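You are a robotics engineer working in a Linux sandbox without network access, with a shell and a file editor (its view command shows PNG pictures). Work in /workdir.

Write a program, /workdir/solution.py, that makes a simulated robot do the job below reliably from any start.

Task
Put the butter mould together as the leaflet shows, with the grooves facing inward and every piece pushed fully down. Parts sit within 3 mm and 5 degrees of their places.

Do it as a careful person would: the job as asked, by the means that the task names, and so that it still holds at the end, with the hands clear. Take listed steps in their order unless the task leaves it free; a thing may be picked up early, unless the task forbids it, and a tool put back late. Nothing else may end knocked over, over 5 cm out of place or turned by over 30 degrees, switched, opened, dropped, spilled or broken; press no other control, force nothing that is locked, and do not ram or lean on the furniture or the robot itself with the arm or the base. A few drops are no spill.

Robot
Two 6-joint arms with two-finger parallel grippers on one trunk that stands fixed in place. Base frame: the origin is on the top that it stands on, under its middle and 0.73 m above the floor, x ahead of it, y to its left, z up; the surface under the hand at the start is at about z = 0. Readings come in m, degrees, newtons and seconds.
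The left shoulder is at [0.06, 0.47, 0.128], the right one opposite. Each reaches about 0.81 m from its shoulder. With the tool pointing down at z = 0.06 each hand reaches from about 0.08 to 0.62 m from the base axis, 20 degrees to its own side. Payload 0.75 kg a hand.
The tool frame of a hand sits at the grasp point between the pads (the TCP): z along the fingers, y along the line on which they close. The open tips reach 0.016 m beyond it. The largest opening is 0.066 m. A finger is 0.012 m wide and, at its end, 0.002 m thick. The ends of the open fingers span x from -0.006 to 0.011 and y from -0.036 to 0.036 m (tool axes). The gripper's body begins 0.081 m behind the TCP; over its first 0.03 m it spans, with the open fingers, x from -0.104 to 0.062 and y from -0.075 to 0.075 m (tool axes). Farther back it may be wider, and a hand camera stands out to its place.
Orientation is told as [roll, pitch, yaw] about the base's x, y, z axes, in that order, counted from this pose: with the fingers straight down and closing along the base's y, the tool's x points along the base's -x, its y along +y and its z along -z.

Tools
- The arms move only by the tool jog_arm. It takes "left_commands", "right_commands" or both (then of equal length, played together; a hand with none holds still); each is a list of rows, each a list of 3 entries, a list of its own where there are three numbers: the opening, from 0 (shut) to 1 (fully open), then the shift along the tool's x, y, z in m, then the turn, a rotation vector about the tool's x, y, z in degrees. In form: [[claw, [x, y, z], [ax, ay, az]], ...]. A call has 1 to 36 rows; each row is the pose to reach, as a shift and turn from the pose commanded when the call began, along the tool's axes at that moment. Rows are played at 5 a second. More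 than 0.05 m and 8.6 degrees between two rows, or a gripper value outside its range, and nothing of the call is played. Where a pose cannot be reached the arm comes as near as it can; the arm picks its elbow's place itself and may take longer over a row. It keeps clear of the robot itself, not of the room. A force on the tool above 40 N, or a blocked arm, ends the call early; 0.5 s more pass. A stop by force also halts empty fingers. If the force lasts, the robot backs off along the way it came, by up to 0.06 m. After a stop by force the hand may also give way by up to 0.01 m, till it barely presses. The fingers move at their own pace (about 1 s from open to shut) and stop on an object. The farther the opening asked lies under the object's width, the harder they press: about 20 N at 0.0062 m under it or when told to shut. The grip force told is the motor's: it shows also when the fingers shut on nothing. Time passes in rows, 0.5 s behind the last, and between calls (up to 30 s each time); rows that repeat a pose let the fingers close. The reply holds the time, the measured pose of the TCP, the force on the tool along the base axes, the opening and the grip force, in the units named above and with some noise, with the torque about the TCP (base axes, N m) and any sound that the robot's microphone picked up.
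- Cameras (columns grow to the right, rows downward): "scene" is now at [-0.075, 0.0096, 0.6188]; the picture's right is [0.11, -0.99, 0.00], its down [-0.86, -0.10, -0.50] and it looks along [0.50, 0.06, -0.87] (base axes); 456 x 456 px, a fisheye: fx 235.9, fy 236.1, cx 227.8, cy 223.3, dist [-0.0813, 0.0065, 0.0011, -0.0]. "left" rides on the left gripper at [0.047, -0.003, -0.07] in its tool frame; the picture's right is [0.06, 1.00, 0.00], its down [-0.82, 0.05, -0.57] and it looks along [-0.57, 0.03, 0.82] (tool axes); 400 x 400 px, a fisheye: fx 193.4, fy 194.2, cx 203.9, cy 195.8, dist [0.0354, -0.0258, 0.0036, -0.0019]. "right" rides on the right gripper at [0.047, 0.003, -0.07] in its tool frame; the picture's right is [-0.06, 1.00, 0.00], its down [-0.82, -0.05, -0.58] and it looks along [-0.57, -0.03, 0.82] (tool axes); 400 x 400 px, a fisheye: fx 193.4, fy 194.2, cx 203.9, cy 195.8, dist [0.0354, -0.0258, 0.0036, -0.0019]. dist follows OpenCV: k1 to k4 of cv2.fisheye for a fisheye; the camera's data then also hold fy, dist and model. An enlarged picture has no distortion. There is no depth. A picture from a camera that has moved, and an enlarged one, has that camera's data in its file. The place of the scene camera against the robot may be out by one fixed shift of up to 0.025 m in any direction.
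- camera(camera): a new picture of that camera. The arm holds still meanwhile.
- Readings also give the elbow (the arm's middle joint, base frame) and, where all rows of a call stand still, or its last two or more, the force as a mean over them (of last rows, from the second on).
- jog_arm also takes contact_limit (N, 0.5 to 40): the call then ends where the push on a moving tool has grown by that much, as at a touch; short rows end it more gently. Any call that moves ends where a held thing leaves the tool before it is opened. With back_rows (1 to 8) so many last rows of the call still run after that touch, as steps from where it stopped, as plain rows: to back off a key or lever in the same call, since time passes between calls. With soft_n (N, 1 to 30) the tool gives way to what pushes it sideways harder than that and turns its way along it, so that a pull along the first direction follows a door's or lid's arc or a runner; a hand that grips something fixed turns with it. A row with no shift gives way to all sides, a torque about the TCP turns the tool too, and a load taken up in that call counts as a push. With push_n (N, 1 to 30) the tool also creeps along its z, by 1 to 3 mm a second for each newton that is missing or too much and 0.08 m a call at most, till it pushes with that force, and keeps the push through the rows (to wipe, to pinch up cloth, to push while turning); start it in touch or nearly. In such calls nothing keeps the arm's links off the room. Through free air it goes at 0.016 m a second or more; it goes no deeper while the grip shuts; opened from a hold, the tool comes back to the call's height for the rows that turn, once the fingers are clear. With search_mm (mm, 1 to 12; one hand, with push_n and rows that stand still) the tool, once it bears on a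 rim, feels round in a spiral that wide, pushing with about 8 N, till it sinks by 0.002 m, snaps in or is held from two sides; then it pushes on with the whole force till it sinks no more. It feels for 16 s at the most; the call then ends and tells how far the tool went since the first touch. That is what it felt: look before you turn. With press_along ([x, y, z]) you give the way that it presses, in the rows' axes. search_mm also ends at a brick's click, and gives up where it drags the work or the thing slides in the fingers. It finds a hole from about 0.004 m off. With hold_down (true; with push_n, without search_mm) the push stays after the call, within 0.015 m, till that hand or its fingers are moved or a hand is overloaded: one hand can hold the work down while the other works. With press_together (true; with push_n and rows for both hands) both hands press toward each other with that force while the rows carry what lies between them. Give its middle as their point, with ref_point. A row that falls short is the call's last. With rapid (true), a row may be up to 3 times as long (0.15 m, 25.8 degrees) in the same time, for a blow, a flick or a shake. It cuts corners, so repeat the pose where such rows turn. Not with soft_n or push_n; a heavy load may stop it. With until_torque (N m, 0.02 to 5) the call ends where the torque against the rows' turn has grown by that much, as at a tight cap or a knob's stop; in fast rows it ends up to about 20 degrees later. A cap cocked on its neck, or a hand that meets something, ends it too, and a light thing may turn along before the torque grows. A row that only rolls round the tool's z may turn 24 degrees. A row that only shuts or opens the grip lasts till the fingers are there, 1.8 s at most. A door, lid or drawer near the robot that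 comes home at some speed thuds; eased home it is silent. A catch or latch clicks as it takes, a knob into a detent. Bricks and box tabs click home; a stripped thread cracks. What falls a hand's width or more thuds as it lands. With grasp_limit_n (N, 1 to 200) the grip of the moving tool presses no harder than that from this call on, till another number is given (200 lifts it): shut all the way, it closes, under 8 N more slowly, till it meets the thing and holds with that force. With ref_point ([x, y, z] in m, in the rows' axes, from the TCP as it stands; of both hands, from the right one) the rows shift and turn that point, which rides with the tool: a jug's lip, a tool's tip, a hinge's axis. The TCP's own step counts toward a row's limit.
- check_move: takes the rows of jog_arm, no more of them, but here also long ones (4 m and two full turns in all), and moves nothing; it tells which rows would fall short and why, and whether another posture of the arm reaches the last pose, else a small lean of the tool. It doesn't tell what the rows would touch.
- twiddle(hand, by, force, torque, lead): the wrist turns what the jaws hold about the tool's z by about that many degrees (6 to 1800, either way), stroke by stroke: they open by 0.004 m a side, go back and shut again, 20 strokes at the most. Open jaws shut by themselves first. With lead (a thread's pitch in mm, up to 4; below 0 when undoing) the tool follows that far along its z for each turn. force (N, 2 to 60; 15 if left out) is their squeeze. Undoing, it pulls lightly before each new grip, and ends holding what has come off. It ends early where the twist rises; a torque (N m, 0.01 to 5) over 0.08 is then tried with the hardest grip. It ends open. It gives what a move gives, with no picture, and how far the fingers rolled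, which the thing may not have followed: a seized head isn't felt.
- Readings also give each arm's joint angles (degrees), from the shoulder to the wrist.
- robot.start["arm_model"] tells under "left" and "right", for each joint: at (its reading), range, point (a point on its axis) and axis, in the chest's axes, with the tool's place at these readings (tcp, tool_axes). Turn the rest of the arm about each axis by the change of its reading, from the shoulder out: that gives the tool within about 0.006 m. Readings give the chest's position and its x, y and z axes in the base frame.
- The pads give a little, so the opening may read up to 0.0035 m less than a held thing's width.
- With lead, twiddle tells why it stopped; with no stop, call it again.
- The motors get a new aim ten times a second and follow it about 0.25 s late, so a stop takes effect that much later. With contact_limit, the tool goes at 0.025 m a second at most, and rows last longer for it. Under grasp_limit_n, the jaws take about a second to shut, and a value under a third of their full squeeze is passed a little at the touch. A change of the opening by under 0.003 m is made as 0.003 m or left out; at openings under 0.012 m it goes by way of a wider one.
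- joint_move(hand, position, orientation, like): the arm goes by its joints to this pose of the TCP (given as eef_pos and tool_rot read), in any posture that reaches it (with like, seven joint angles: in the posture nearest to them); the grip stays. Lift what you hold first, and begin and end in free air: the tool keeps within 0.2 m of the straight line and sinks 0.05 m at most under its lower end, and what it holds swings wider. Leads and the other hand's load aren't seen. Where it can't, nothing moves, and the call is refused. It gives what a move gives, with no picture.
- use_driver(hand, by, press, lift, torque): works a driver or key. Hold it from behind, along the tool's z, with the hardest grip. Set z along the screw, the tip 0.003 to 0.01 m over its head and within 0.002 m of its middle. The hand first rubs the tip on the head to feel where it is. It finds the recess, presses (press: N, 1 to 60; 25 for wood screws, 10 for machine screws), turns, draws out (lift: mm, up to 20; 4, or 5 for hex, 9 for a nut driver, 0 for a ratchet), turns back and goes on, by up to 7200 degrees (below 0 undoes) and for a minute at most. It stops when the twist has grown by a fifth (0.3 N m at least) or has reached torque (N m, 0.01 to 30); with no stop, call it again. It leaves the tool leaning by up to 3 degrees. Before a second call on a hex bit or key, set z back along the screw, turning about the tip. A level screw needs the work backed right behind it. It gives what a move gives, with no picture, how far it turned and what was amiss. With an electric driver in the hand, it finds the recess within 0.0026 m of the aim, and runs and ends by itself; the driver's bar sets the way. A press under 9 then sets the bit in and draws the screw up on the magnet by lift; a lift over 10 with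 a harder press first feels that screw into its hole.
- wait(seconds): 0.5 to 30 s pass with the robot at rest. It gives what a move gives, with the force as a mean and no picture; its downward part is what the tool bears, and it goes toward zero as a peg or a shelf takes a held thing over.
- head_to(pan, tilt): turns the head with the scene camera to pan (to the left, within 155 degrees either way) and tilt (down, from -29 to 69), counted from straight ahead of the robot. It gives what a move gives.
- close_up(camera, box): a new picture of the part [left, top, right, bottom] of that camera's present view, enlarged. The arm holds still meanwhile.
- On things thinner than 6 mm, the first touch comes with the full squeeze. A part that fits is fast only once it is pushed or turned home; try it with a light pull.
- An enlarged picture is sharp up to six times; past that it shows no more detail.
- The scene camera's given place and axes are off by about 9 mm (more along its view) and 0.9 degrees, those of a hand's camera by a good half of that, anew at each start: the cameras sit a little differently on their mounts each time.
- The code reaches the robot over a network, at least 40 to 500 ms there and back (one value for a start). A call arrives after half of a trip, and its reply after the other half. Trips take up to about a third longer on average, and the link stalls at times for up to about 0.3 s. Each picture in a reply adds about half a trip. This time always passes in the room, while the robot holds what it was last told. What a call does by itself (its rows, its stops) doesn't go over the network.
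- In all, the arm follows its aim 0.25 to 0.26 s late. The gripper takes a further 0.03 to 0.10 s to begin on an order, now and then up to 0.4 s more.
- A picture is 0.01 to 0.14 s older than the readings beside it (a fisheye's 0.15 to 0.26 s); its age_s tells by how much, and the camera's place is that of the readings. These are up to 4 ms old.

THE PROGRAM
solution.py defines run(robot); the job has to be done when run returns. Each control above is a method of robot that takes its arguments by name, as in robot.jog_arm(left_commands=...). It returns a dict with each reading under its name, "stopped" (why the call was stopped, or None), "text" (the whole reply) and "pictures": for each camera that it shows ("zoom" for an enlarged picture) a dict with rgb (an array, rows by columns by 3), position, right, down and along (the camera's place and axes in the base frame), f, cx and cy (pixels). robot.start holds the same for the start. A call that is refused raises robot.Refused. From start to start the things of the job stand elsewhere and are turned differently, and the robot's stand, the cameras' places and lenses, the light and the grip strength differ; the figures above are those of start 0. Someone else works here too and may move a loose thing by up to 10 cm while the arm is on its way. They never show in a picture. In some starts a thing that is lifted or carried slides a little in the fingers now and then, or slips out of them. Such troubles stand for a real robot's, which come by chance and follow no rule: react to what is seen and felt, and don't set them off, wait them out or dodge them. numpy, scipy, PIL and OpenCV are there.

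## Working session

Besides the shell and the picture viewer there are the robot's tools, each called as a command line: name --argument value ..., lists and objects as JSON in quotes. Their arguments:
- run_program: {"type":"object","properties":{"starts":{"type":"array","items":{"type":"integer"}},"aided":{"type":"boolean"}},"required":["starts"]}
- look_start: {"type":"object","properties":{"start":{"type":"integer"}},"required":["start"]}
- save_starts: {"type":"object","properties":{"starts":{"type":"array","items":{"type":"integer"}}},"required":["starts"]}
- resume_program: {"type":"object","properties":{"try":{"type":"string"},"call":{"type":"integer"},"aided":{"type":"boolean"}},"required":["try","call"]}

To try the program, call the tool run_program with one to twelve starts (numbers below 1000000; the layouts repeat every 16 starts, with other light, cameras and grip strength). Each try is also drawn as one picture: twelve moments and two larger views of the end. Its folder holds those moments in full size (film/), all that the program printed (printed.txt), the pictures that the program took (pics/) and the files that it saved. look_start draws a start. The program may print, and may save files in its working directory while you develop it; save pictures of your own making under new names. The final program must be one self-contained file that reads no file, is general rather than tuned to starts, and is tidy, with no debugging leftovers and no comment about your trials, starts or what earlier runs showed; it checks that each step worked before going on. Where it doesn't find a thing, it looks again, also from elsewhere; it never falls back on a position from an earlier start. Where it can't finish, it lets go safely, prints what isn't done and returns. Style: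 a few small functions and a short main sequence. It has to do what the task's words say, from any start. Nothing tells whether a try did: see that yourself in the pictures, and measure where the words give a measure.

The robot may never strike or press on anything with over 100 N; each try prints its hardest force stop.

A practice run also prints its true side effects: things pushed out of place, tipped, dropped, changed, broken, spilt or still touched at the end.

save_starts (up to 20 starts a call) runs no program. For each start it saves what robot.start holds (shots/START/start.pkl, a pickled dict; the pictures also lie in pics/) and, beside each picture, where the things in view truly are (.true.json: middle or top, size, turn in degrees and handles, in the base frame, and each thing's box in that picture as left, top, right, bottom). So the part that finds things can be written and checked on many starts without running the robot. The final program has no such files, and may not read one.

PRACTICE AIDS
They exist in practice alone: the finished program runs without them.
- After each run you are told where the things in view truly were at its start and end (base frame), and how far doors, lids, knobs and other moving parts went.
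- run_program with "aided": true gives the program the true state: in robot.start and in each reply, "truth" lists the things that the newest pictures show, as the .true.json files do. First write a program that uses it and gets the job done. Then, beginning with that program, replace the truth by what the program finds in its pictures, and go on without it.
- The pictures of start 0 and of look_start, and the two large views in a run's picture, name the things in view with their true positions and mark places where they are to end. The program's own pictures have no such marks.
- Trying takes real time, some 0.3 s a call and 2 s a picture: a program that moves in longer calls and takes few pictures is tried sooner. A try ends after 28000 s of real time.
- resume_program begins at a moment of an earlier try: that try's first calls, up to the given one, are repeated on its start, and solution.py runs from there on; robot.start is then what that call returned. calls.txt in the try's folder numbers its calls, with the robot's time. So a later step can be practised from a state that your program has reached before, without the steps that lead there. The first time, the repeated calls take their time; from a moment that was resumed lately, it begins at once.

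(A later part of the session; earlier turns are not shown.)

```bash
cd /workdir; cat src/e_plan.py src/f_task.py src/z_debug.py; cat dev/build.sh dev/lib.py
```

```text
# ---------------------------------------------------------------- planning

GRIP_DEPTH = {LONG_BOARD: 26 * MM, END_BOARD: 20 * MM, YOKE: 13 * MM, PRESSER: 13 * MM}
GRIP_WIDTH = {LONG_BOARD: 14 * MM, END_BOARD: 10 * MM, YOKE: 18 * MM, PRESSER: 26 * MM}
TABLE_TOP = Frame('table', shape=TABLE)


def grasps(shape):
    """Tool poses, in the part's frame, that pinch it from above; the least tilted come first."""
    return [shift(z=shape.high[2] - GRIP_DEPTH[shape]) @ turn('z', spin * DEG) @ turn('y', tilt * DEG)
            @ FINGERS_DOWN @ shift(*-FINGERTIP)
            for tilt in (0, -10, 10, -20, 20, -30, 30, -40, 40)
            for spin in range(0, 360, 30 if shape is PRESSER else 180)]


def reach_cost(arm, tool, rise):
    """How awkward it is to have the tool at a pose and straight above it."""
    low, high = (arm.joints(shift(z=z) @ tool) for z in (0, rise))
    if not (within_reach(low) and within_reach(high)) or high[2] < 18 * DEG or abs(high - low).max() > 50 * DEG:
        return np.inf
    return ((np.arccos(np.clip(-tool[2, 2], -1, 1)) / (30 * DEG)) ** 2 + (25 * DEG / high[2]) ** 2
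            + max(0, abs(low[5]) / DEG - 155) / 5 + max(0, 25 - abs(low[4]) / DEG) / 5)


def fits(bench, arm, part, tool, rise):
    """Whether the arm can come down to a tool pose without touching anything but the part."""
    others = [t for t in bench.things if t is not part] + bench.fixtures + [TABLE_TOP]
    for z in (0, rise):
        body = arm.body(arm.joints(shift(z=z) @ tool), GRIP_WIDTH[part.shape] + 14 * MM)
        if clearance(body[:3], others) < 10 * MM or clearance(body[3:], others) < 2 * MM:
            return False
    return True


def carries(arms, part, source, targets, holds):
    """Ways (cost, arm, grasp, target) to take a part from a pose to one of the (pose, rise) targets."""
    ways = []
    for arm, grasp in itertools.product(arms, holds):
        first = 0 if source is None else reach_cost(arm, source @ grasp, 0.04)
        if first < np.inf:
            ways += [(first / 2 + reach_cost(arm, pose @ grasp, rise), arm, grasp, (pose, rise))
                     for pose, rise in targets]
    return sorted((way for way in ways if way[0] < np.inf), key=lambda way: way[0])


def best_carry(bench, part, source, targets, holder=None):
    arms, holds = ([holder], [inv(part.pose) @ holder.hand.pose]) if holder else (bench.arms, grasps(part.shape))
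    for way in carries(arms, part, source, targets, holds)[:12]:
        _, arm, grasp, (pose, rise) = way
        if fits(bench, arm, part, pose @ grasp, rise) and (holder or fits(bench, arm, part, source @ grasp, 0.04)):
            return way
    return None


def plan(bench, part, seats, holder=None):
    """The next carry for a part: to one of its seats, or to a free spot from where a seat is in reach."""
    source = None if holder else part.pose
    direct = best_carry(bench, part, source, seats, holder)
    if direct and direct[0] < 4:
        return direct
    others = [t for t in bench.things if t is not part] + bench.fixtures
    spots = [shift(x, y) @ turn('z', yaw * DEG) for x in np.arange(0.1, 0.5, 0.04)
             for y in np.arange(-0.32, 0.33, 0.04) for yaw in range(0, 360, 30)]
    options = [(direct[0] - 2, direct)] if direct else []
    for index in RANDOM.permutation(len(spots)):
        spot = spots[index]
        if clearance([Frame('spot', spot, shape=part.shape)], others) > 18 * MM:
            first = best_carry(bench, part, source, [(spot, 0.04)], holder)
            second = first and best_carry(bench, part, spot, seats)
            if second:
                options.append((first[0] + second[0], first))
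        if len(options) > 12:
            break
    if not options:
        raise Trouble(f'no way to bring the {part.name} to its place')
    return min(options, key=lambda option: option[0])[1]


def path_clearance(bench, arm, path, enough):
    obstacles = bench.things + bench.fixtures + [TABLE_TOP] + bench.other(arm).body()
    least = 0.05
    for a, b in zip(path, path[1:]):
        for q in np.linspace(a, b, 3 + int(norm((b - a) * [5, 5, 3, 2, 2.5, 1.2]) / 0.2)):
            least = min(least, clearance(arm.body(q)[1:] + arm.load(q), obstacles))
            if least < enough:
                return least
    return least


def travel(bench, arm, goal):
    """Takes the arm to joint readings by the lowest way that keeps clear of everything."""
    ends = min(path_clearance(bench, arm, [q, q], -1) for q in (arm.q, goal))
    enough = min(22 * MM, ends - 2 * MM)
    lift = np.array([0, -1, 0, 0, 1, 0]) * DEG
    routes = [[]] + [[arm.q + k * lift, goal + k * lift] for k in (4, 8, 14, 22)]
    for k in np.repeat([6, 12, 20], 15):
        tuck = RANDOM.uniform([-25, -30, 0, 0, 0, -50], [25, 0, 35, 0, 0, 50]) * DEG
        tuck[4] = -tuck[1] - tuck[2]
        routes.append([arm.q + k * lift, (arm.q + goal) / 2 + k * lift + tuck, goal + k * lift])
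    for route in routes:
        if all(map(within_reach, route)) and path_clearance(bench, arm, [arm.q, *route, goal], enough) >= enough:
            for q in route + [goal]:
                arm.swing(q)
            return
    raise Trouble(f'no free way for the {arm.name} arm')


def parked(arm):
    return arm.joints(shift(0.3, np.sign(arm.shoulder[1]) * 0.5, 0.24) @ FINGERS_DOWN)


def park(bench, arm):
    if abs(arm.q - parked(arm)).max() > 6 * DEG:
        travel(bench, arm, parked(arm))


def viewpoint(arm, point, bearing, elevation, distance, above=20 * DEG):
    """Joint readings that put a point in the hand's picture, by an angle beyond its fingertips."""
    tool = turn('z', bearing) @ turn('y', elevation - 55 * DEG - above) @ FINGERS_DOWN
    ray = np.array([np.cos(bearing) * np.cos(elevation), np.sin(bearing) * np.cos(elevation), -np.sin(elevation)])
    tool[:3, 3] = point - distance * ray - apply(tool, arm.camera.local[:3, 3])
    return arm.joints(tool)


def watch(bench, arm, worker, tool, load):
    """Brings an arm to where it sees best a load that the other arm holds with its tool at this pose."""
    busy = worker.body(worker.joints(tool))
    obstacles = bench.things + bench.fixtures + [TABLE_TOP, load] + busy
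    foot, options = load.pose[:3, 3], []
    for bearing, elevation, distance in itertools.product(range(0, 360, 15), (22, 32, 42), (0.23, 0.3, 0.38)):
        q = viewpoint(arm, foot, bearing * DEG, elevation * DEG, distance)
        if within_reach(q) and q[2] > 20 * DEG and abs(q[4]) > 12 * DEG and abs(q[3]) < 80 * DEG:
            eye = (arm.tool_at(q) @ arm.camera.local)[:3, 3]
            slant = abs(np.sin(bearing * DEG - np.arctan2(load.pose[1, 0], load.pose[0, 0])))
            options.append(((0.5 + min(slant, 0.8)) * np.cos(elevation * DEG) / distance ** 0.7, q, eye))
    points = apply(load.pose, load.shape.outline)
    rated = []
    for merit, q, eye in options:
        hidden = np.any([t.shape.hides(apply(inv(t.pose), eye), apply(inv(t.pose), points), 0)
                         for t in bench.things + bench.fixtures[:1] + busy], 0)
        rated.append((merit * (1 - hidden.mean()) ** 2, q))
    for _, q in sorted(rated, key=lambda r: -r[0]):
        if clearance(arm.body(q), obstacles) > 28 * MM:
            try:
                travel(bench, arm, q)
                return True
            except Trouble as trouble:
                print(trouble)
    return False


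# ---------------------------------------------------------------- the job

SEAT_HEIGHT = {LONG_BOARD: 20 * MM, END_BOARD: 28 * MM, YOKE: 46 * MM, PRESSER: 68 * MM}
ENTRY_HEIGHT = {LONG_BOARD: 34 * MM, END_BOARD: 80 * MM, YOKE: 80 * MM, PRESSER: 80 * MM}


def seats(bench, shape):
    """Poses in the base's frame where a part of this shape belongs, given what is in place."""
    placed = [t.local for t in bench.group(bench.base) if t.shape is LONG_BOARD]
    if shape is LONG_BOARD:
        return [turn('z', yaw) @ shift(0, 34.6 * MM, SEAT_HEIGHT[shape]) for yaw in (0, np.pi)]
    poses = []
    for x in {END_BOARD: (-60 * MM, 60 * MM), YOKE: (-81 * MM, 81 * MM), PRESSER: (0,)}[shape]:
        a, b = (apply(board, np.array([x * np.sign(board[0, 0]), 0, 0])) for board in placed)
        middle, yaw = (a + b) / 2, np.arctan2(*(b - a)[1::-1])
        if shape is PRESSER:
            middle[0] = np.mean([t.local[0, 3] for t in bench.end_boards])
            yaw = np.mean([np.arctan(board[1, 0] / board[0, 0]) for board in placed])
        poses += [shift(*middle[:2], SEAT_HEIGHT[shape]) @ turn('z', yaw + flip) for flip in (0, np.pi)]
    return poses


def nearest_seat(bench, shape, pose):
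    return min((bench.base.pose @ seat for seat in seats(bench, shape)),
               key=lambda seat: norm(step_between(seat, pose) / spread(1, 1)))


def misfit(part, pose):
    """How far the corners of a part's foot are from those of a pose, along that pose's axes."""
    corners = np.array([(x, y, 0) for x in (part.shape.low[0], part.shape.high[0])
                        for y in (part.shape.low[1], part.shape.high[1])])
    return abs(apply(inv(pose) @ part.pose, corners) - corners).max(0)


def get_ready(bench):
    for arm in bench.arms:
        arm.swing(parked(arm))
    bench.robot.head_to(pan=0, tilt=60)
    bench.robot.wait(seconds=0.5)
    bench.scene.local = camera_pose(bench.robot.camera(camera='scene')['pictures']['scene'])
    bench.survey()
    offsets = []
    for arm in bench.arms:
        middle = bench.base.pose[:3, 3] + [0, 0, 0.03]
        bearing = np.arctan2(*(middle - arm.shoulder)[1::-1])
        arm.open_to(30 * MM)
        travel(bench, arm, viewpoint(arm, middle, bearing, 45 * DEG, 0.22, above=0))
        arm.settle()
        read = arm.hand.pose
        print('calibrate', bench.calibrate(arm), step_between(read, arm.hand.pose) / spread(1, 1))
        offsets.append(step_between(arm.hand.pose, read)[:2])
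        arm.learn()
        arm.open_to(FULL_OPENING)
        park(bench, arm)
    offset = np.r_[np.mean(offsets, 0), 0]
    for frame in [bench.scene] + [t for t in bench.everything if not t.parent]:
        frame.local = shift(*offset) @ frame.local
    for arm in bench.arms:
        arm.bias[6:] += offset


def pick(bench, arm, part, grasp):
    width, depth = GRIP_WIDTH[part.shape], GRIP_DEPTH[part.shape]
    park(bench, bench.other(arm))
    arm.open_to(width + 22 * MM)
    travel(bench, arm, arm.joints(shift(z=depth + 25 * MM) @ part.pose @ grasp))
    for rise in (depth + 7 * MM,) * 2:
        seen = bench.look([arm], part)
        above = shift(z=rise) @ part.pose @ grasp
        print('  pick', support([s for s in seen if s.thing is part]), step_between(above, arm.hand.pose) / spread(1, 1))
        if norm(step_between(above, arm.hand.pose) / spread(2, 1.5)) < 1:
            break
        arm.arrive(above, lambda: norm(step_between(above, arm.hand.pose) / spread(1.5, 1.2)))
    arm.glide(np.array([0, 0, -rise, 0, 0, 0]), speed=0.06)
    bench.look([arm], part)
    print('  at grasp', step_between(part.pose @ grasp, arm.hand.pose) / spread(1, 1))
    arm.open_to(0)
    print('  closed', arm.opening, arm.reply[arm.name + '_grip_force'], step_between(part.pose @ grasp, arm.hand.pose) / spread(1, 1))
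    if abs(arm.opening - width) > 4.5 * MM:
        raise Trouble(f'missed the {part.name}')
    arm.grip.local = shift(*FINGERTIP)
    part.put(part.pose, arm.grip)
    arm.held = part
    arm.glide(np.array([0, 0, 0.04, 0, 0, 0]), speed=0.06)
    arm.settle()
    quality = bench.fit(arm.grip, GRIP_DOUBT, [bench.view(arm.camera, [part])], [part])
    print('  lifted', quality, step_between(inv(grasp), inv(arm.hand.pose) @ part.pose) / spread(1, 1))


def let_go(bench, arm, parent):
    part = arm.held
    arm.open_to(arm.opening + 14 * MM)
    part.put(part.pose, parent)
    arm.held = None
    arm.glide(np.array([0, 0, GRIP_DEPTH[part.shape] + 25 * MM, 0, 0, 0]), speed=0.08)


def tool_for(arm, pose):
    """The tool pose that gives the held part this pose."""
    return pose @ inv(arm.held.pose) @ arm.hand.pose


def insert(bench, arm, seat):
    part, watcher = arm.held, bench.other(arm)
    rise = ENTRY_HEIGHT[part.shape] - SEAT_HEIGHT[part.shape]
    travel(bench, arm, arm.joints(tool_for(arm, shift(z=rise + 22 * MM) @ seat)))
    hover = shift(z=rise + 3 * MM) @ seat
    arms = [arm, watcher] if watch(bench, watcher, arm, tool_for(arm, hover), Frame('load', hover, shape=part.shape)) else [arm]
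    for attempt in range(10):
        bench.look(arms, bench.base, scene=True)
        seat = nearest_seat(bench, part.shape, seat)
        hover = shift(z=rise + 3 * MM) @ seat
        print('  hover', step_between(np.eye(4), inv(hover) @ part.pose) / spread(1, 1), misfit(part, hover) / MM)

        def badness():
            return (misfit(part, hover) / [0.6 * MM, 0.6 * MM, 2 * MM]).max()
        if badness() > 1.3:
            arm.arrive(tool_for(arm, hover), badness)
            continue
        while True:
            height = (part.pose - seat)[2, 3]
            drop = min(height + 4 * MM, 12 * MM)
            arm.glide(np.array([0, 0, -drop, 0, 0, 0]), speed=0.02)
            print('  down', step_between(np.eye(4), inv(seat) @ part.pose) / spread(1, 1), arm.reply[arm.name + '_force'])
            if height - (part.pose - seat)[2, 3] < drop - 3.5 * MM:
                break
        bench.look(arms, bench.base, scene=True)
        print('  seat', step_between(np.eye(4), inv(seat) @ part.pose) / spread(1, 1), misfit(part, seat) / MM)
        if misfit(part, seat)[2] < 2.5 * MM:
            let_go(bench, arm, bench.base)
            part.put(shift(z=(seat - part.pose)[2, 3]) @ nudged(part.pose, step_between(part.pose, seat) * [0, 0, 0, 1, 1, 0]), bench.base)
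            bench.look(arms, bench.base, scene=True)
            bench.look(arms, bench.base, scene=True)
            print('  released', step_between(np.eye(4), inv(seat) @ part.pose) / spread(1, 1))
            return
        arm.glide(np.array([0, 0, (hover - part.pose)[2, 3] + 12 * MM, 0, 0, 0]))
    raise Trouble(f'the {part.name} does not go in')


def set_down(bench, arm, spot):
    part = arm.held
    travel(bench, arm, arm.joints(tool_for(arm, shift(z=0.03) @ spot)))
    bench.look([arm], bench.base if False else min(bench.things[1:], key=lambda t: norm(t.pose[:3, 3] - spot[:3, 3])))
    hover = shift(z=8 * MM) @ spot
    arm.arrive(tool_for(arm, hover), lambda: (misfit(part, hover) / [4 * MM, 4 * MM, 2.5 * MM]).max())
    arm.glide(np.array([0, 0, -13 * MM, 0, 0, 0]), speed=0.03)
    let_go(bench, arm, None)
    part.put(spot)
    park(bench, arm)
    bench.survey()


def install(bench, parts):
    part = next(p for p in parts if p.parent is not bench.base)
    for _ in range(3):
        rise = ENTRY_HEIGHT[part.shape] - SEAT_HEIGHT[part.shape] + 22 * MM
        free = [(bench.base.pose @ seat, rise) for seat in seats(bench, part.shape)
                if all(norm(seat[:2, 3] - p.local[:2, 3]) > 0.02 for p in parts if p.parent is bench.base)]
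        cost, arm, grasp, (pose, _) = plan(bench, part, free)
        print(part.name, arm.name, round(cost, 2), 'tilt', round(np.arccos(-grasp[2, 2]) / DEG), pose[:3, 3])
        pick(bench, arm, part, grasp)
        if pose[2, 3] > 0.01:
            insert(bench, arm, pose)
            for arm in (arm, bench.other(arm)):
                park(bench, arm)
            return
        set_down(bench, arm, pose)


def run(robot):
    bench = Bench(robot)
    get_ready(bench)
    for parts in (bench.long_boards, bench.end_boards, bench.yokes, [bench.presser]):
        for _ in parts:
            install(bench, parts)


# ================================================================ development wrapper
import pickle, time, traceback
from PIL import Image
np.set_printoptions(precision=2, suppress=True, linewidth=170)
class Rec:
    def __init__(self, robot):
        self.robot = robot; self.log = [('start', {}, robot.start, 0)]; self.start = robot.start; self.Refused = robot.Refused
    def __getattr__(self, name):
        def call(**kw):
            t = time.time()
            r = getattr(self.robot, name)(**kw)
            self.log.append((name, kw, r, time.time() - t))
            if r.get('stopped'): print('  [stopped]', len(self.log) - 1, r['stopped'], r['text'][:200])
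            return r
        return call
def overlay(view, seen, size=500):
    scale = size / view.size[0]
    im = cv2.resize((255 * (np.clip(view.image, 0, 255) / 255) ** 0.75).astype(np.uint8), None, fx=scale, fy=scale, interpolation=cv2.INTER_CUBIC)
    for s in seen:
        if s.view is not view: continue
        _, _, off, noise = s.errors(3)
        for q, o, n in zip(s.now()[1], off, noise):
            cv2.circle(im, tuple(np.round(((q + .5) * scale - .5) * 16).astype(int)), 12, (0, 255, 0) if abs(o) < 2 * n else (255, 0, 255), -1, cv2.LINE_AA, 4)
    return im
_look, _run, _survey = Bench.look, run, Bench.survey
def look(self, *a, **kw):
    seen = _look(self, *a, **kw); n = len(self.robot.log) - 1
    views = list(dict.fromkeys(s.view for s in seen))
    if views: Image.fromarray(np.hstack([overlay(v, seen) for v in views])).save(f'look_{n:03d}.jpg', quality=88)
    print(f'    look {n}:', ' | '.join(v.camera.name + ' ' + ' '.join('%s %d/%.2f' % (s.thing.name[0], len(s.local), support([s])) for s in seen if s.view is v) for v in views))
    return seen
Bench.look = look
def run(robot):
    rb = Rec(robot); t = time.time(); c = time.process_time()
    try:
        _run(rb)
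    except Exception:
        print(traceback.format_exc())
    finally:
        print('real %.0f s, cpu %.0f s, calls %d' % (time.time() - t, time.process_time() - c, len(rb.log)))
        pickle.dump(rb.log, open('log.pkl', 'wb'))
#!/bin/bash
cd /workdir/src
if [ "$1" = final ]; then cat [a-y]_*.py > ../solution.py; else cat [a-z]_*.py > ../solution.py; fi
python -m py_compile ../solution.py && wc -l ../solution.py
import glob,sys
sys.path.insert(0,'/workdir/dev')
from tl import *
for _f in sorted(glob.glob('/workdir/src/[a-y]_*.py')): exec(compile(open(_f).read(),_f,'exec'))
np.set_printoptions(precision=3,suppress=True,linewidth=170)
def survey_log(s): return load(f"{'011' if s<8 else '012'}_start{s}")
def overlay(view,seen,scale=2):
    im=(255*(np.clip(view.image,0,255)/255)**0.75).astype(np.uint8)
    im=cv2.resize(im,None,fx=scale,fy=scale,interpolation=cv2.INTER_CUBIC)
    for s in seen:
        if s.view is not view: continue
        _,_,off,noise=s.errors(3)
        for q,o,n in zip(s.now()[1],off,noise):
            cv2.circle(im,tuple(np.round(((q+.5)*scale-.5)*16).astype(int)),12,(0,255,0) if abs(o)<2*n else (255,0,255),-1,cv2.LINE_AA,4)
    return im
def campose(p):
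    T=np.eye(4); u,s,vt=np.linalg.svd(np.c_[p['right'],p['down'],p['along']]); T[:3,:3]=u@vt; T[:3,3]=p['position']; return T
def mkview(cam,p): return View(cam,p['rgb'],p['f'],(p['cx'],p['cy']))
def readpose(r,h):
    T=shift(*r[h+'_eef_pos']); T[:3,:3]=Rotation.from_euler('xyz',r[h+'_tool_rot'],degrees=True).as_matrix()@np.diag([-1.,1,-1]); return T
def tpose(t): return shift(*t['centre'][:2],t['foot_top_z'][0])@turn('z',t['yaw']*DEG)
```

```bash
cd /workdir; cat dev/tl.py; ls runs/013_start10 runs/013_start10/pics | head -80; sed -n 1,140p runs/013_start10/printed.txt
```

```text
import pickle, numpy as np, cv2
from PIL import Image
def load(run): return pickle.load(open(f'/workdir/runs/{run}/log.pkl', 'rb'))
def pics(log, kind=None):
    out = []
    for i, (n, kw, r, t) in enumerate(log):
        for c, p in r.get('pictures', {}).items():
            if kind is None or c == kind: out.append((i, kw.get('camera', c), p))
    return out
def sheet(ims, cols, path, size=None, labels=None):
    size = size or max(im.shape[0] for im in ims)
    ims = [cv2.resize(im, (size, size), interpolation=cv2.INTER_CUBIC if im.shape[0] < size else cv2.INTER_AREA) for im in ims]
    if labels:
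        for im, l in zip(ims, labels): cv2.putText(im, str(l), (4, 14), 0, 0.45, (255, 255, 0), 1, cv2.LINE_AA)
    while len(ims) % cols: ims.append(np.zeros_like(ims[0]))
    Image.fromarray(np.vstack([np.hstack(ims[i:i+cols]) for i in range(0, len(ims), cols)])).save(path)
def plot(panels, path, w=560, h=330, cols=3):
    """panels: list of (title, [ (x,y), ... ])"""
    ims=[]; col=[(0,0,220),(220,0,0),(0,150,0),(200,120,0),(150,0,150),(0,150,150)]
    for title,cur in panels:
        im=np.full((h,w,3),255,np.uint8); X=np.concatenate([c[0] for c in cur]); Y=np.concatenate([c[1] for c in cur])
        x0,x1,y0,y1=X.min(),X.max()+1e-9,Y.min(),Y.max()+1e-9
        for k,(x,y) in enumerate(cur):
            P=np.c_[45+(np.array(x)-x0)/(x1-x0)*(w-55),h-20-(np.array(y)-y0)/(y1-y0)*(h-45)].round().astype(np.int32)
            cv2.polylines(im,[P],False,col[k%6],1,cv2.LINE_AA)
            for p in P: cv2.circle(im,tuple(map(int,p)),2,col[k%6],-1)
        for s,p in [(title,(50,14)),(f'{y1:.2f}',(0,28)),(f'{y0:.2f}',(0,h-20)),(f'{x0:.2f}',(45,h-4)),(f'{x1:.2f}',(w-50,h-4))]: cv2.putText(im,s,p,0,0.45,(0,0,0),1,cv2.LINE_AA)
        ims.append(im)
    while len(ims)%cols: ims.append(np.full((h,w,3),255,np.uint8))
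    Image.fromarray(np.vstack([np.hstack(ims[i:i+cols]) for i in range(0,len(ims),cols)])).save(path)
runs/013_start10:
calls.txt
film
film.png
log.pkl
look_029.jpg
look_033.jpg
look_036.jpg
look_047.jpg
look_056.jpg
look_065.jpg
look_072.jpg
look_079.jpg
look_084.jpg
look_090.jpg
look_094.jpg
look_097.jpg
look_110.jpg
look_127.jpg
look_138.jpg
look_149.jpg
look_160.jpg
look_173.jpg
look_184.jpg
look_193.jpg
look_202.jpg
look_209.jpg
pics
printed.txt
solution.py

runs/013_start10/pics:
000_left.json
000_left.png
000_right.json
000_right.png
000_scene.json
000_scene.png
006_scene.json
006_scene.png
007_zoom.json
007_zoom.png
008_zoom.json
008_zoom.png
009_zoom.json
009_zoom.png
010_zoom.json
010_zoom.png
011_zoom.json
011_zoom.png
012_zoom.json
012_zoom.png
017_zoom.json
017_zoom.png
018_zoom.json
018_zoom.png
025_zoom.json
025_zoom.png
026_zoom.json
026_zoom.png
034_zoom.json
034_zoom.png
038_zoom.json
038_zoom.png
042_zoom.json
042_zoom.png
047_zoom.json
047_zoom.png
053_zoom.json
053_zoom.png
054_zoom.json
054_zoom.png
055_zoom.json
055_zoom.png
063_zoom.json
063_zoom.png
064_zoom.json
064_zoom.png
065_zoom.json
065_zoom.png
calibrate 0.671562082777036 [-8.84 15.65  6.51  0.74  3.77 -0.13]
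calibrate 0.7618613138686131 [-4.85  5.65  2.05 -0.92 -0.44  0.81]
long board left 0.13 tilt 0 [0.22 0.06 0.02]
    look 29: left b 25/0.56 r 216/0.75 l 215/0.97 l 132/0.93 e 30/0.87 e 20/0.80
  pick 0.9674418604651163 [10.38  2.43 12.28 -1.1  -0.22 -0.07]
   arrive 0 [ 0.03 -0.54  0.69 -0.21 -0.17  0.09] 0.63
    look 33: left b 69/0.84 r 192/0.92 l 136/0.99 l 81/0.99 e 21/0.57 e 8/1.00
  pick 0.9852941176470589 [-0.14  0.01  0.34 -0.18 -0.19  0.09]
    look 36: left b 238/0.82 r 148/0.85 l 126/0.99 l 43/0.98 y 136/0.74
  at grasp [-0.03  0.19  0.34  0.14  0.15  0.69]
  closed 0.0133 28.1 [-0.76  0.24 -1.    0.31  0.57  0.7 ]
  lifted 0.9663865546218487 [-1.51  1.33 -0.68 -1.65 -0.72  0.41]
    look 47: left b 264/0.80 l 126/0.94 | right b 842/0.81 l 281/0.88 | scene b 461/0.93 l 172/0.96
  hover [-7.62  7.6  15.54 -0.76  0.22  0.33] [ 7.67  8.17 16.02]
   arrive 0 [ 0.44 -1.72  1.45 -0.11  0.05  0.02] 2.86
   arrive 1 [-0.34  0.03 -1.58 -0.03 -0.05  0.16] 0.81
    look 56: left b 125/0.92 l 126/0.89 | right b 729/0.78 l 309/0.76 | scene b 489/0.93 l 171/0.96
  hover [-0.2   0.82 -3.01  0.01 -0.14  0.28] [0.23 1.32 3.27]
   arrive 0 [ 0.29 -0.08 -0.41  0.18 -0.11 -0.26] 1.04
   arrive 1 [ 0.26  0.36  1.51 -0.09  0.06 -0.07] 0.85
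    look 65: left b 133/0.91 l 126/0.89 | right b 762/0.83 l 307/0.86 | scene b 493/0.94 l 171/0.97
  hover [-0.34  0.31  1.76  0.    0.36 -0.02] [0.35 0.36 2.41]
  down [-0.52  0.33  7.35 -0.12  0.4   0.12] [1.5, -1.1, 1.7]
  down [-0.73  0.16 -0.12 -0.23  0.35  0.11] [1.2, -1.3, 11.8]
    look 72: left b 99/0.89 l 124/0.94 | right b 683/0.77 l 233/0.78 | scene b 482/0.91 l 123/0.95
  seat [-0.27  0.13  0.14  0.08 -0.04  0.13] [0.29 0.35 0.23]
    look 79: left b 175/0.93 r 115/0.90 l 132/0.92 l 20/0.45 | right b 683/0.78 r 287/0.72 l 262/0.77 l 32/0.28 e 44/0.45 | scene b 503/0.93 l 142/0.95 y 92/0.80
    look 84: left b 180/0.94 r 110/0.95 l 132/0.92 l 20/0.15 | right b 684/0.77 r 278/0.77 l 260/0.77 l 29/0.62 e 43/0.65 | scene b 502/0.92 l 141/0.94 y 87/0.77
  released [-0.23 -0.17 -0.   -0.    0.    0.15]
long board left 0.23 tilt 0 [0.26 0.   0.02]
    look 90: left r 293/0.76 l 235/0.85 e 5/0.40 e 64/1.00
  pick 0.8468085106382979 [ 8.5   1.38 17.18 -0.21  0.36 -2.11]
   arrive 0 [ 0.91 -0.42  0.92  0.13 -0.17  0.25] 0.95
    look 94: left r 255/0.81 l 145/0.91 e 69/0.99
  pick 0.9103448275862069 [ 0.32 -0.46  0.59 -0.   -0.28  0.14]
    look 97: left r 187/0.82 l 125/0.95 e 36/0.78
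  at grasp [ 0.59 -0.6   0.39  0.05 -0.33  0.63]
  closed 0.0133 28.1 [-0.51 -0.58 -0.86  0.11  0.09  0.74]
  lifted 0.9918032786885246 [-1.83 -2.07 -0.1   2.41  0.06  0.29]
    look 110: left b 125/0.83 l 102/0.85 l 190/0.88 | right b 618/0.87 l 19/0.84 l 162/0.75 | scene b 514/0.91 l 271/0.92 l 244/0.82
  hover [ 6.34 -4.99 19.34  0.79  1.31  1.84] [ 6.64  8.29 21.75]
   arrive 0 [ 2.26 -0.7   0.25 -0.25  0.33  0.65] 5.19
   arrive 1 [ 2.13  1.9  -3.38  0.43 -0.16  0.38] 5.38
   arrive 2 [-1.52 -1.    0.1   0.28  0.15 -0.27] 3.01
   arrive 3 [-0.52 -0.6   0.66 -0.16  0.04 -0.25] 1.54
   arrive 4 [-0.65  0.69 -0.03  0.06  0.09 -0.14] 2.14
   arrive 5 [ 0.38 -0.11 -1.24 -0.16  0.04 -0.12] 1.04
    look 127: left b 82/0.87 l 44/0.93 l 189/0.88 | right b 337/0.95 l 162/0.49 | scene b 518/0.85 l 271/0.93 l 246/0.78
  hover [-0.06  0.59 -3.14  0.08  0.31 -0.55] [0.13 1.58 3.7 ]
   arrive 0 [-0.27 -0.41  3.4  -0.01 -0.2   0.28] 1.84
   arrive 1 [-1.05  0.33 -0.72  0.03 -0.29 -0.16] 1.76
   arrive 2 [ 0.12  0.11  0.53 -0.19  0.24 -0.27] 0.84
    look 138: left b 91/0.73 l 49/0.98 l 187/0.68 | right b 417/0.93 l 164/0.46 | scene b 520/0.86 l 271/0.93 l 247/0.81
  hover [-1.68  0.34 -2.3  -0.4   0.42 -0.06] [1.69 0.44 3.1 ]
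   arrive 0 [-0.42  0.4  -3.54  0.47  0.05  0.08] 2.01
   arrive 1 [ 1.18 -0.26 -0.93 -0.05  0.17  0.07] 1.66
   arrive 2 [-0.2   0.12 -1.32  0.24 -0.14 -0.03] 0.9
    look 149: left b 115/0.52 l 53/0.92 l 189/0.72 | right b 452/0.94 l 159/0.65 | scene b 517/0.83 l 271/0.94 l 246/0.83
  hover [ 1.57 -0.94  1.99  0.35  0.38 -0.18] [1.6  1.26 2.71]
   arrive 0 [-0.48 -0.04  3.09 -0.54  0.17 -0.07] 1.99
   arrive 1 [ 0.83 -0.47  2.39 -0.19 -0.21  0.  ] 1.87
   arrive 2 [-0.38  0.02  0.75  0.03 -0.02 -0.09] 0.71
    look 160: left b 103/0.63 l 50/0.98 l 191/0.88 | right b 340/0.92 l 163/0.51 | scene b 520/0.85 l 271/0.94 l 248/0.81
  hover [-0.3   0.06 -3.19 -0.66 -0.15 -0.02] [0.3  0.09 3.53]
   arrive 0 [-0.04  0.21 -3.9   0.51  0.15  0.11] 2.16
   arrive 1 [ 0.09 -0.63  2.58 -0.17 -0.43  0.08] 1.76
   arrive 2 [ 0.76  0.04  2.05 -0.46  0.17 -0.09] 1.41
   arrive 3 [-0.43  0.42  0.67 -0.14 -0.15  0.21] 1.31
    look 173: left b 140/0.51 l 53/0.91 l 190/0.94 | right b 451/0.94 l 161/0.59 | scene b 518/0.85 l 271/0.94 l 247/0.76
  hover [ 1.67 -0.61  2.13  0.59 -0.31 -0.51] [1.74 1.53 2.74]
   arrive 0 [ 0.69 -0.38 -0.33  0.02 -0.1   0.05] 1.42
   arrive 1 [-0.92  0.19 -2.21  0.19  0.31 -0.03] 1.76
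   arrive 2 [ 0.17  0.18 -0.36  0.    0.19 -0.34] 1.27
    look 184: left b 93/0.62 l 49/0.98 l 190/0.90 | right b 341/0.91 l 162/0.62 | scene b 522/0.84 l 271/0.93 l 247/0.81
  hover [-0.6  -0.69 -2.97 -0.66 -0.23  0.17] [0.62 0.99 3.46]
   arrive 0 [ 0.02  0.5  -1.41  0.21 -0.11  0.08] 1.02
   arrive 1 [-0.06 -0.56 -0.65 -0.13  0.13  0.08] 0.96
    look 193: left b 104/0.82 l 51/0.92 l 189/0.72 | right b 450/0.95 l 157/0.64 | scene b 520/0.87 l 271/0.94 l 247/0.82
  hover [0.67 0.15 2.06 0.49 0.37 0.03] [0.67 0.2  2.78]
   arrive 0 [ 0.11 -0.3   4.92 -0.23 -0.08 -0.02] 2.55
   arrive 1 [ 0.03  0.3  -0.05 -0.15 -0.03  0.04] 0.3
    look 202: left b 119/0.67 l 47/0.96 l 190/0.88 | right b 342/0.92 l 162/0.54 | scene b 517/0.86 l 271/0.94 l 248/0.75
  hover [-0.47  0.34 -3.15  0.86  0.08  0.02] [0.47 0.38 3.4 ]
   arrive 0 [-0.    0.09 -0.57  0.11  0.08 -0.09] 0.58
    look 209: left b 101/0.86 l 50/1.00 l 191/0.86 | right b 343/0.93 l 166/0.52 | scene b 484/0.88 l 271/0.93 l 247/0.82
  hover [ 0.43 -1.97 -3.84 -1.5  -0.13  0.15] [0.45 2.25 4.24]
   arrive 0 [-0.17  0.14 -3.19  0.35  0.07  0.13] 1.76
   arrive 1 [ 0.23 -0.28  0.08 -0.04  0.04 -0.08] 0.85
Traceback (most recent call last):
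  File "solution.py", line 1108, in run
    _run(rb)
    ~~~~^^^^
  File "solution.py", line 1070, in run
    install(bench, parts)
    ~~~~~~~^^^^^^^^^^^^^^
  File "solution.py", line 1058, in install
    insert(bench, arm, pose)
    ~~~~~~^^^^^^^^^^^^^^^^^^
  File "solution.py", line 1032, in insert
    raise Trouble(f'the {part.name} does not go in')
<run_path>.Trouble: the long board does not go in

real 202 s, cpu 14 s, calls 214
```

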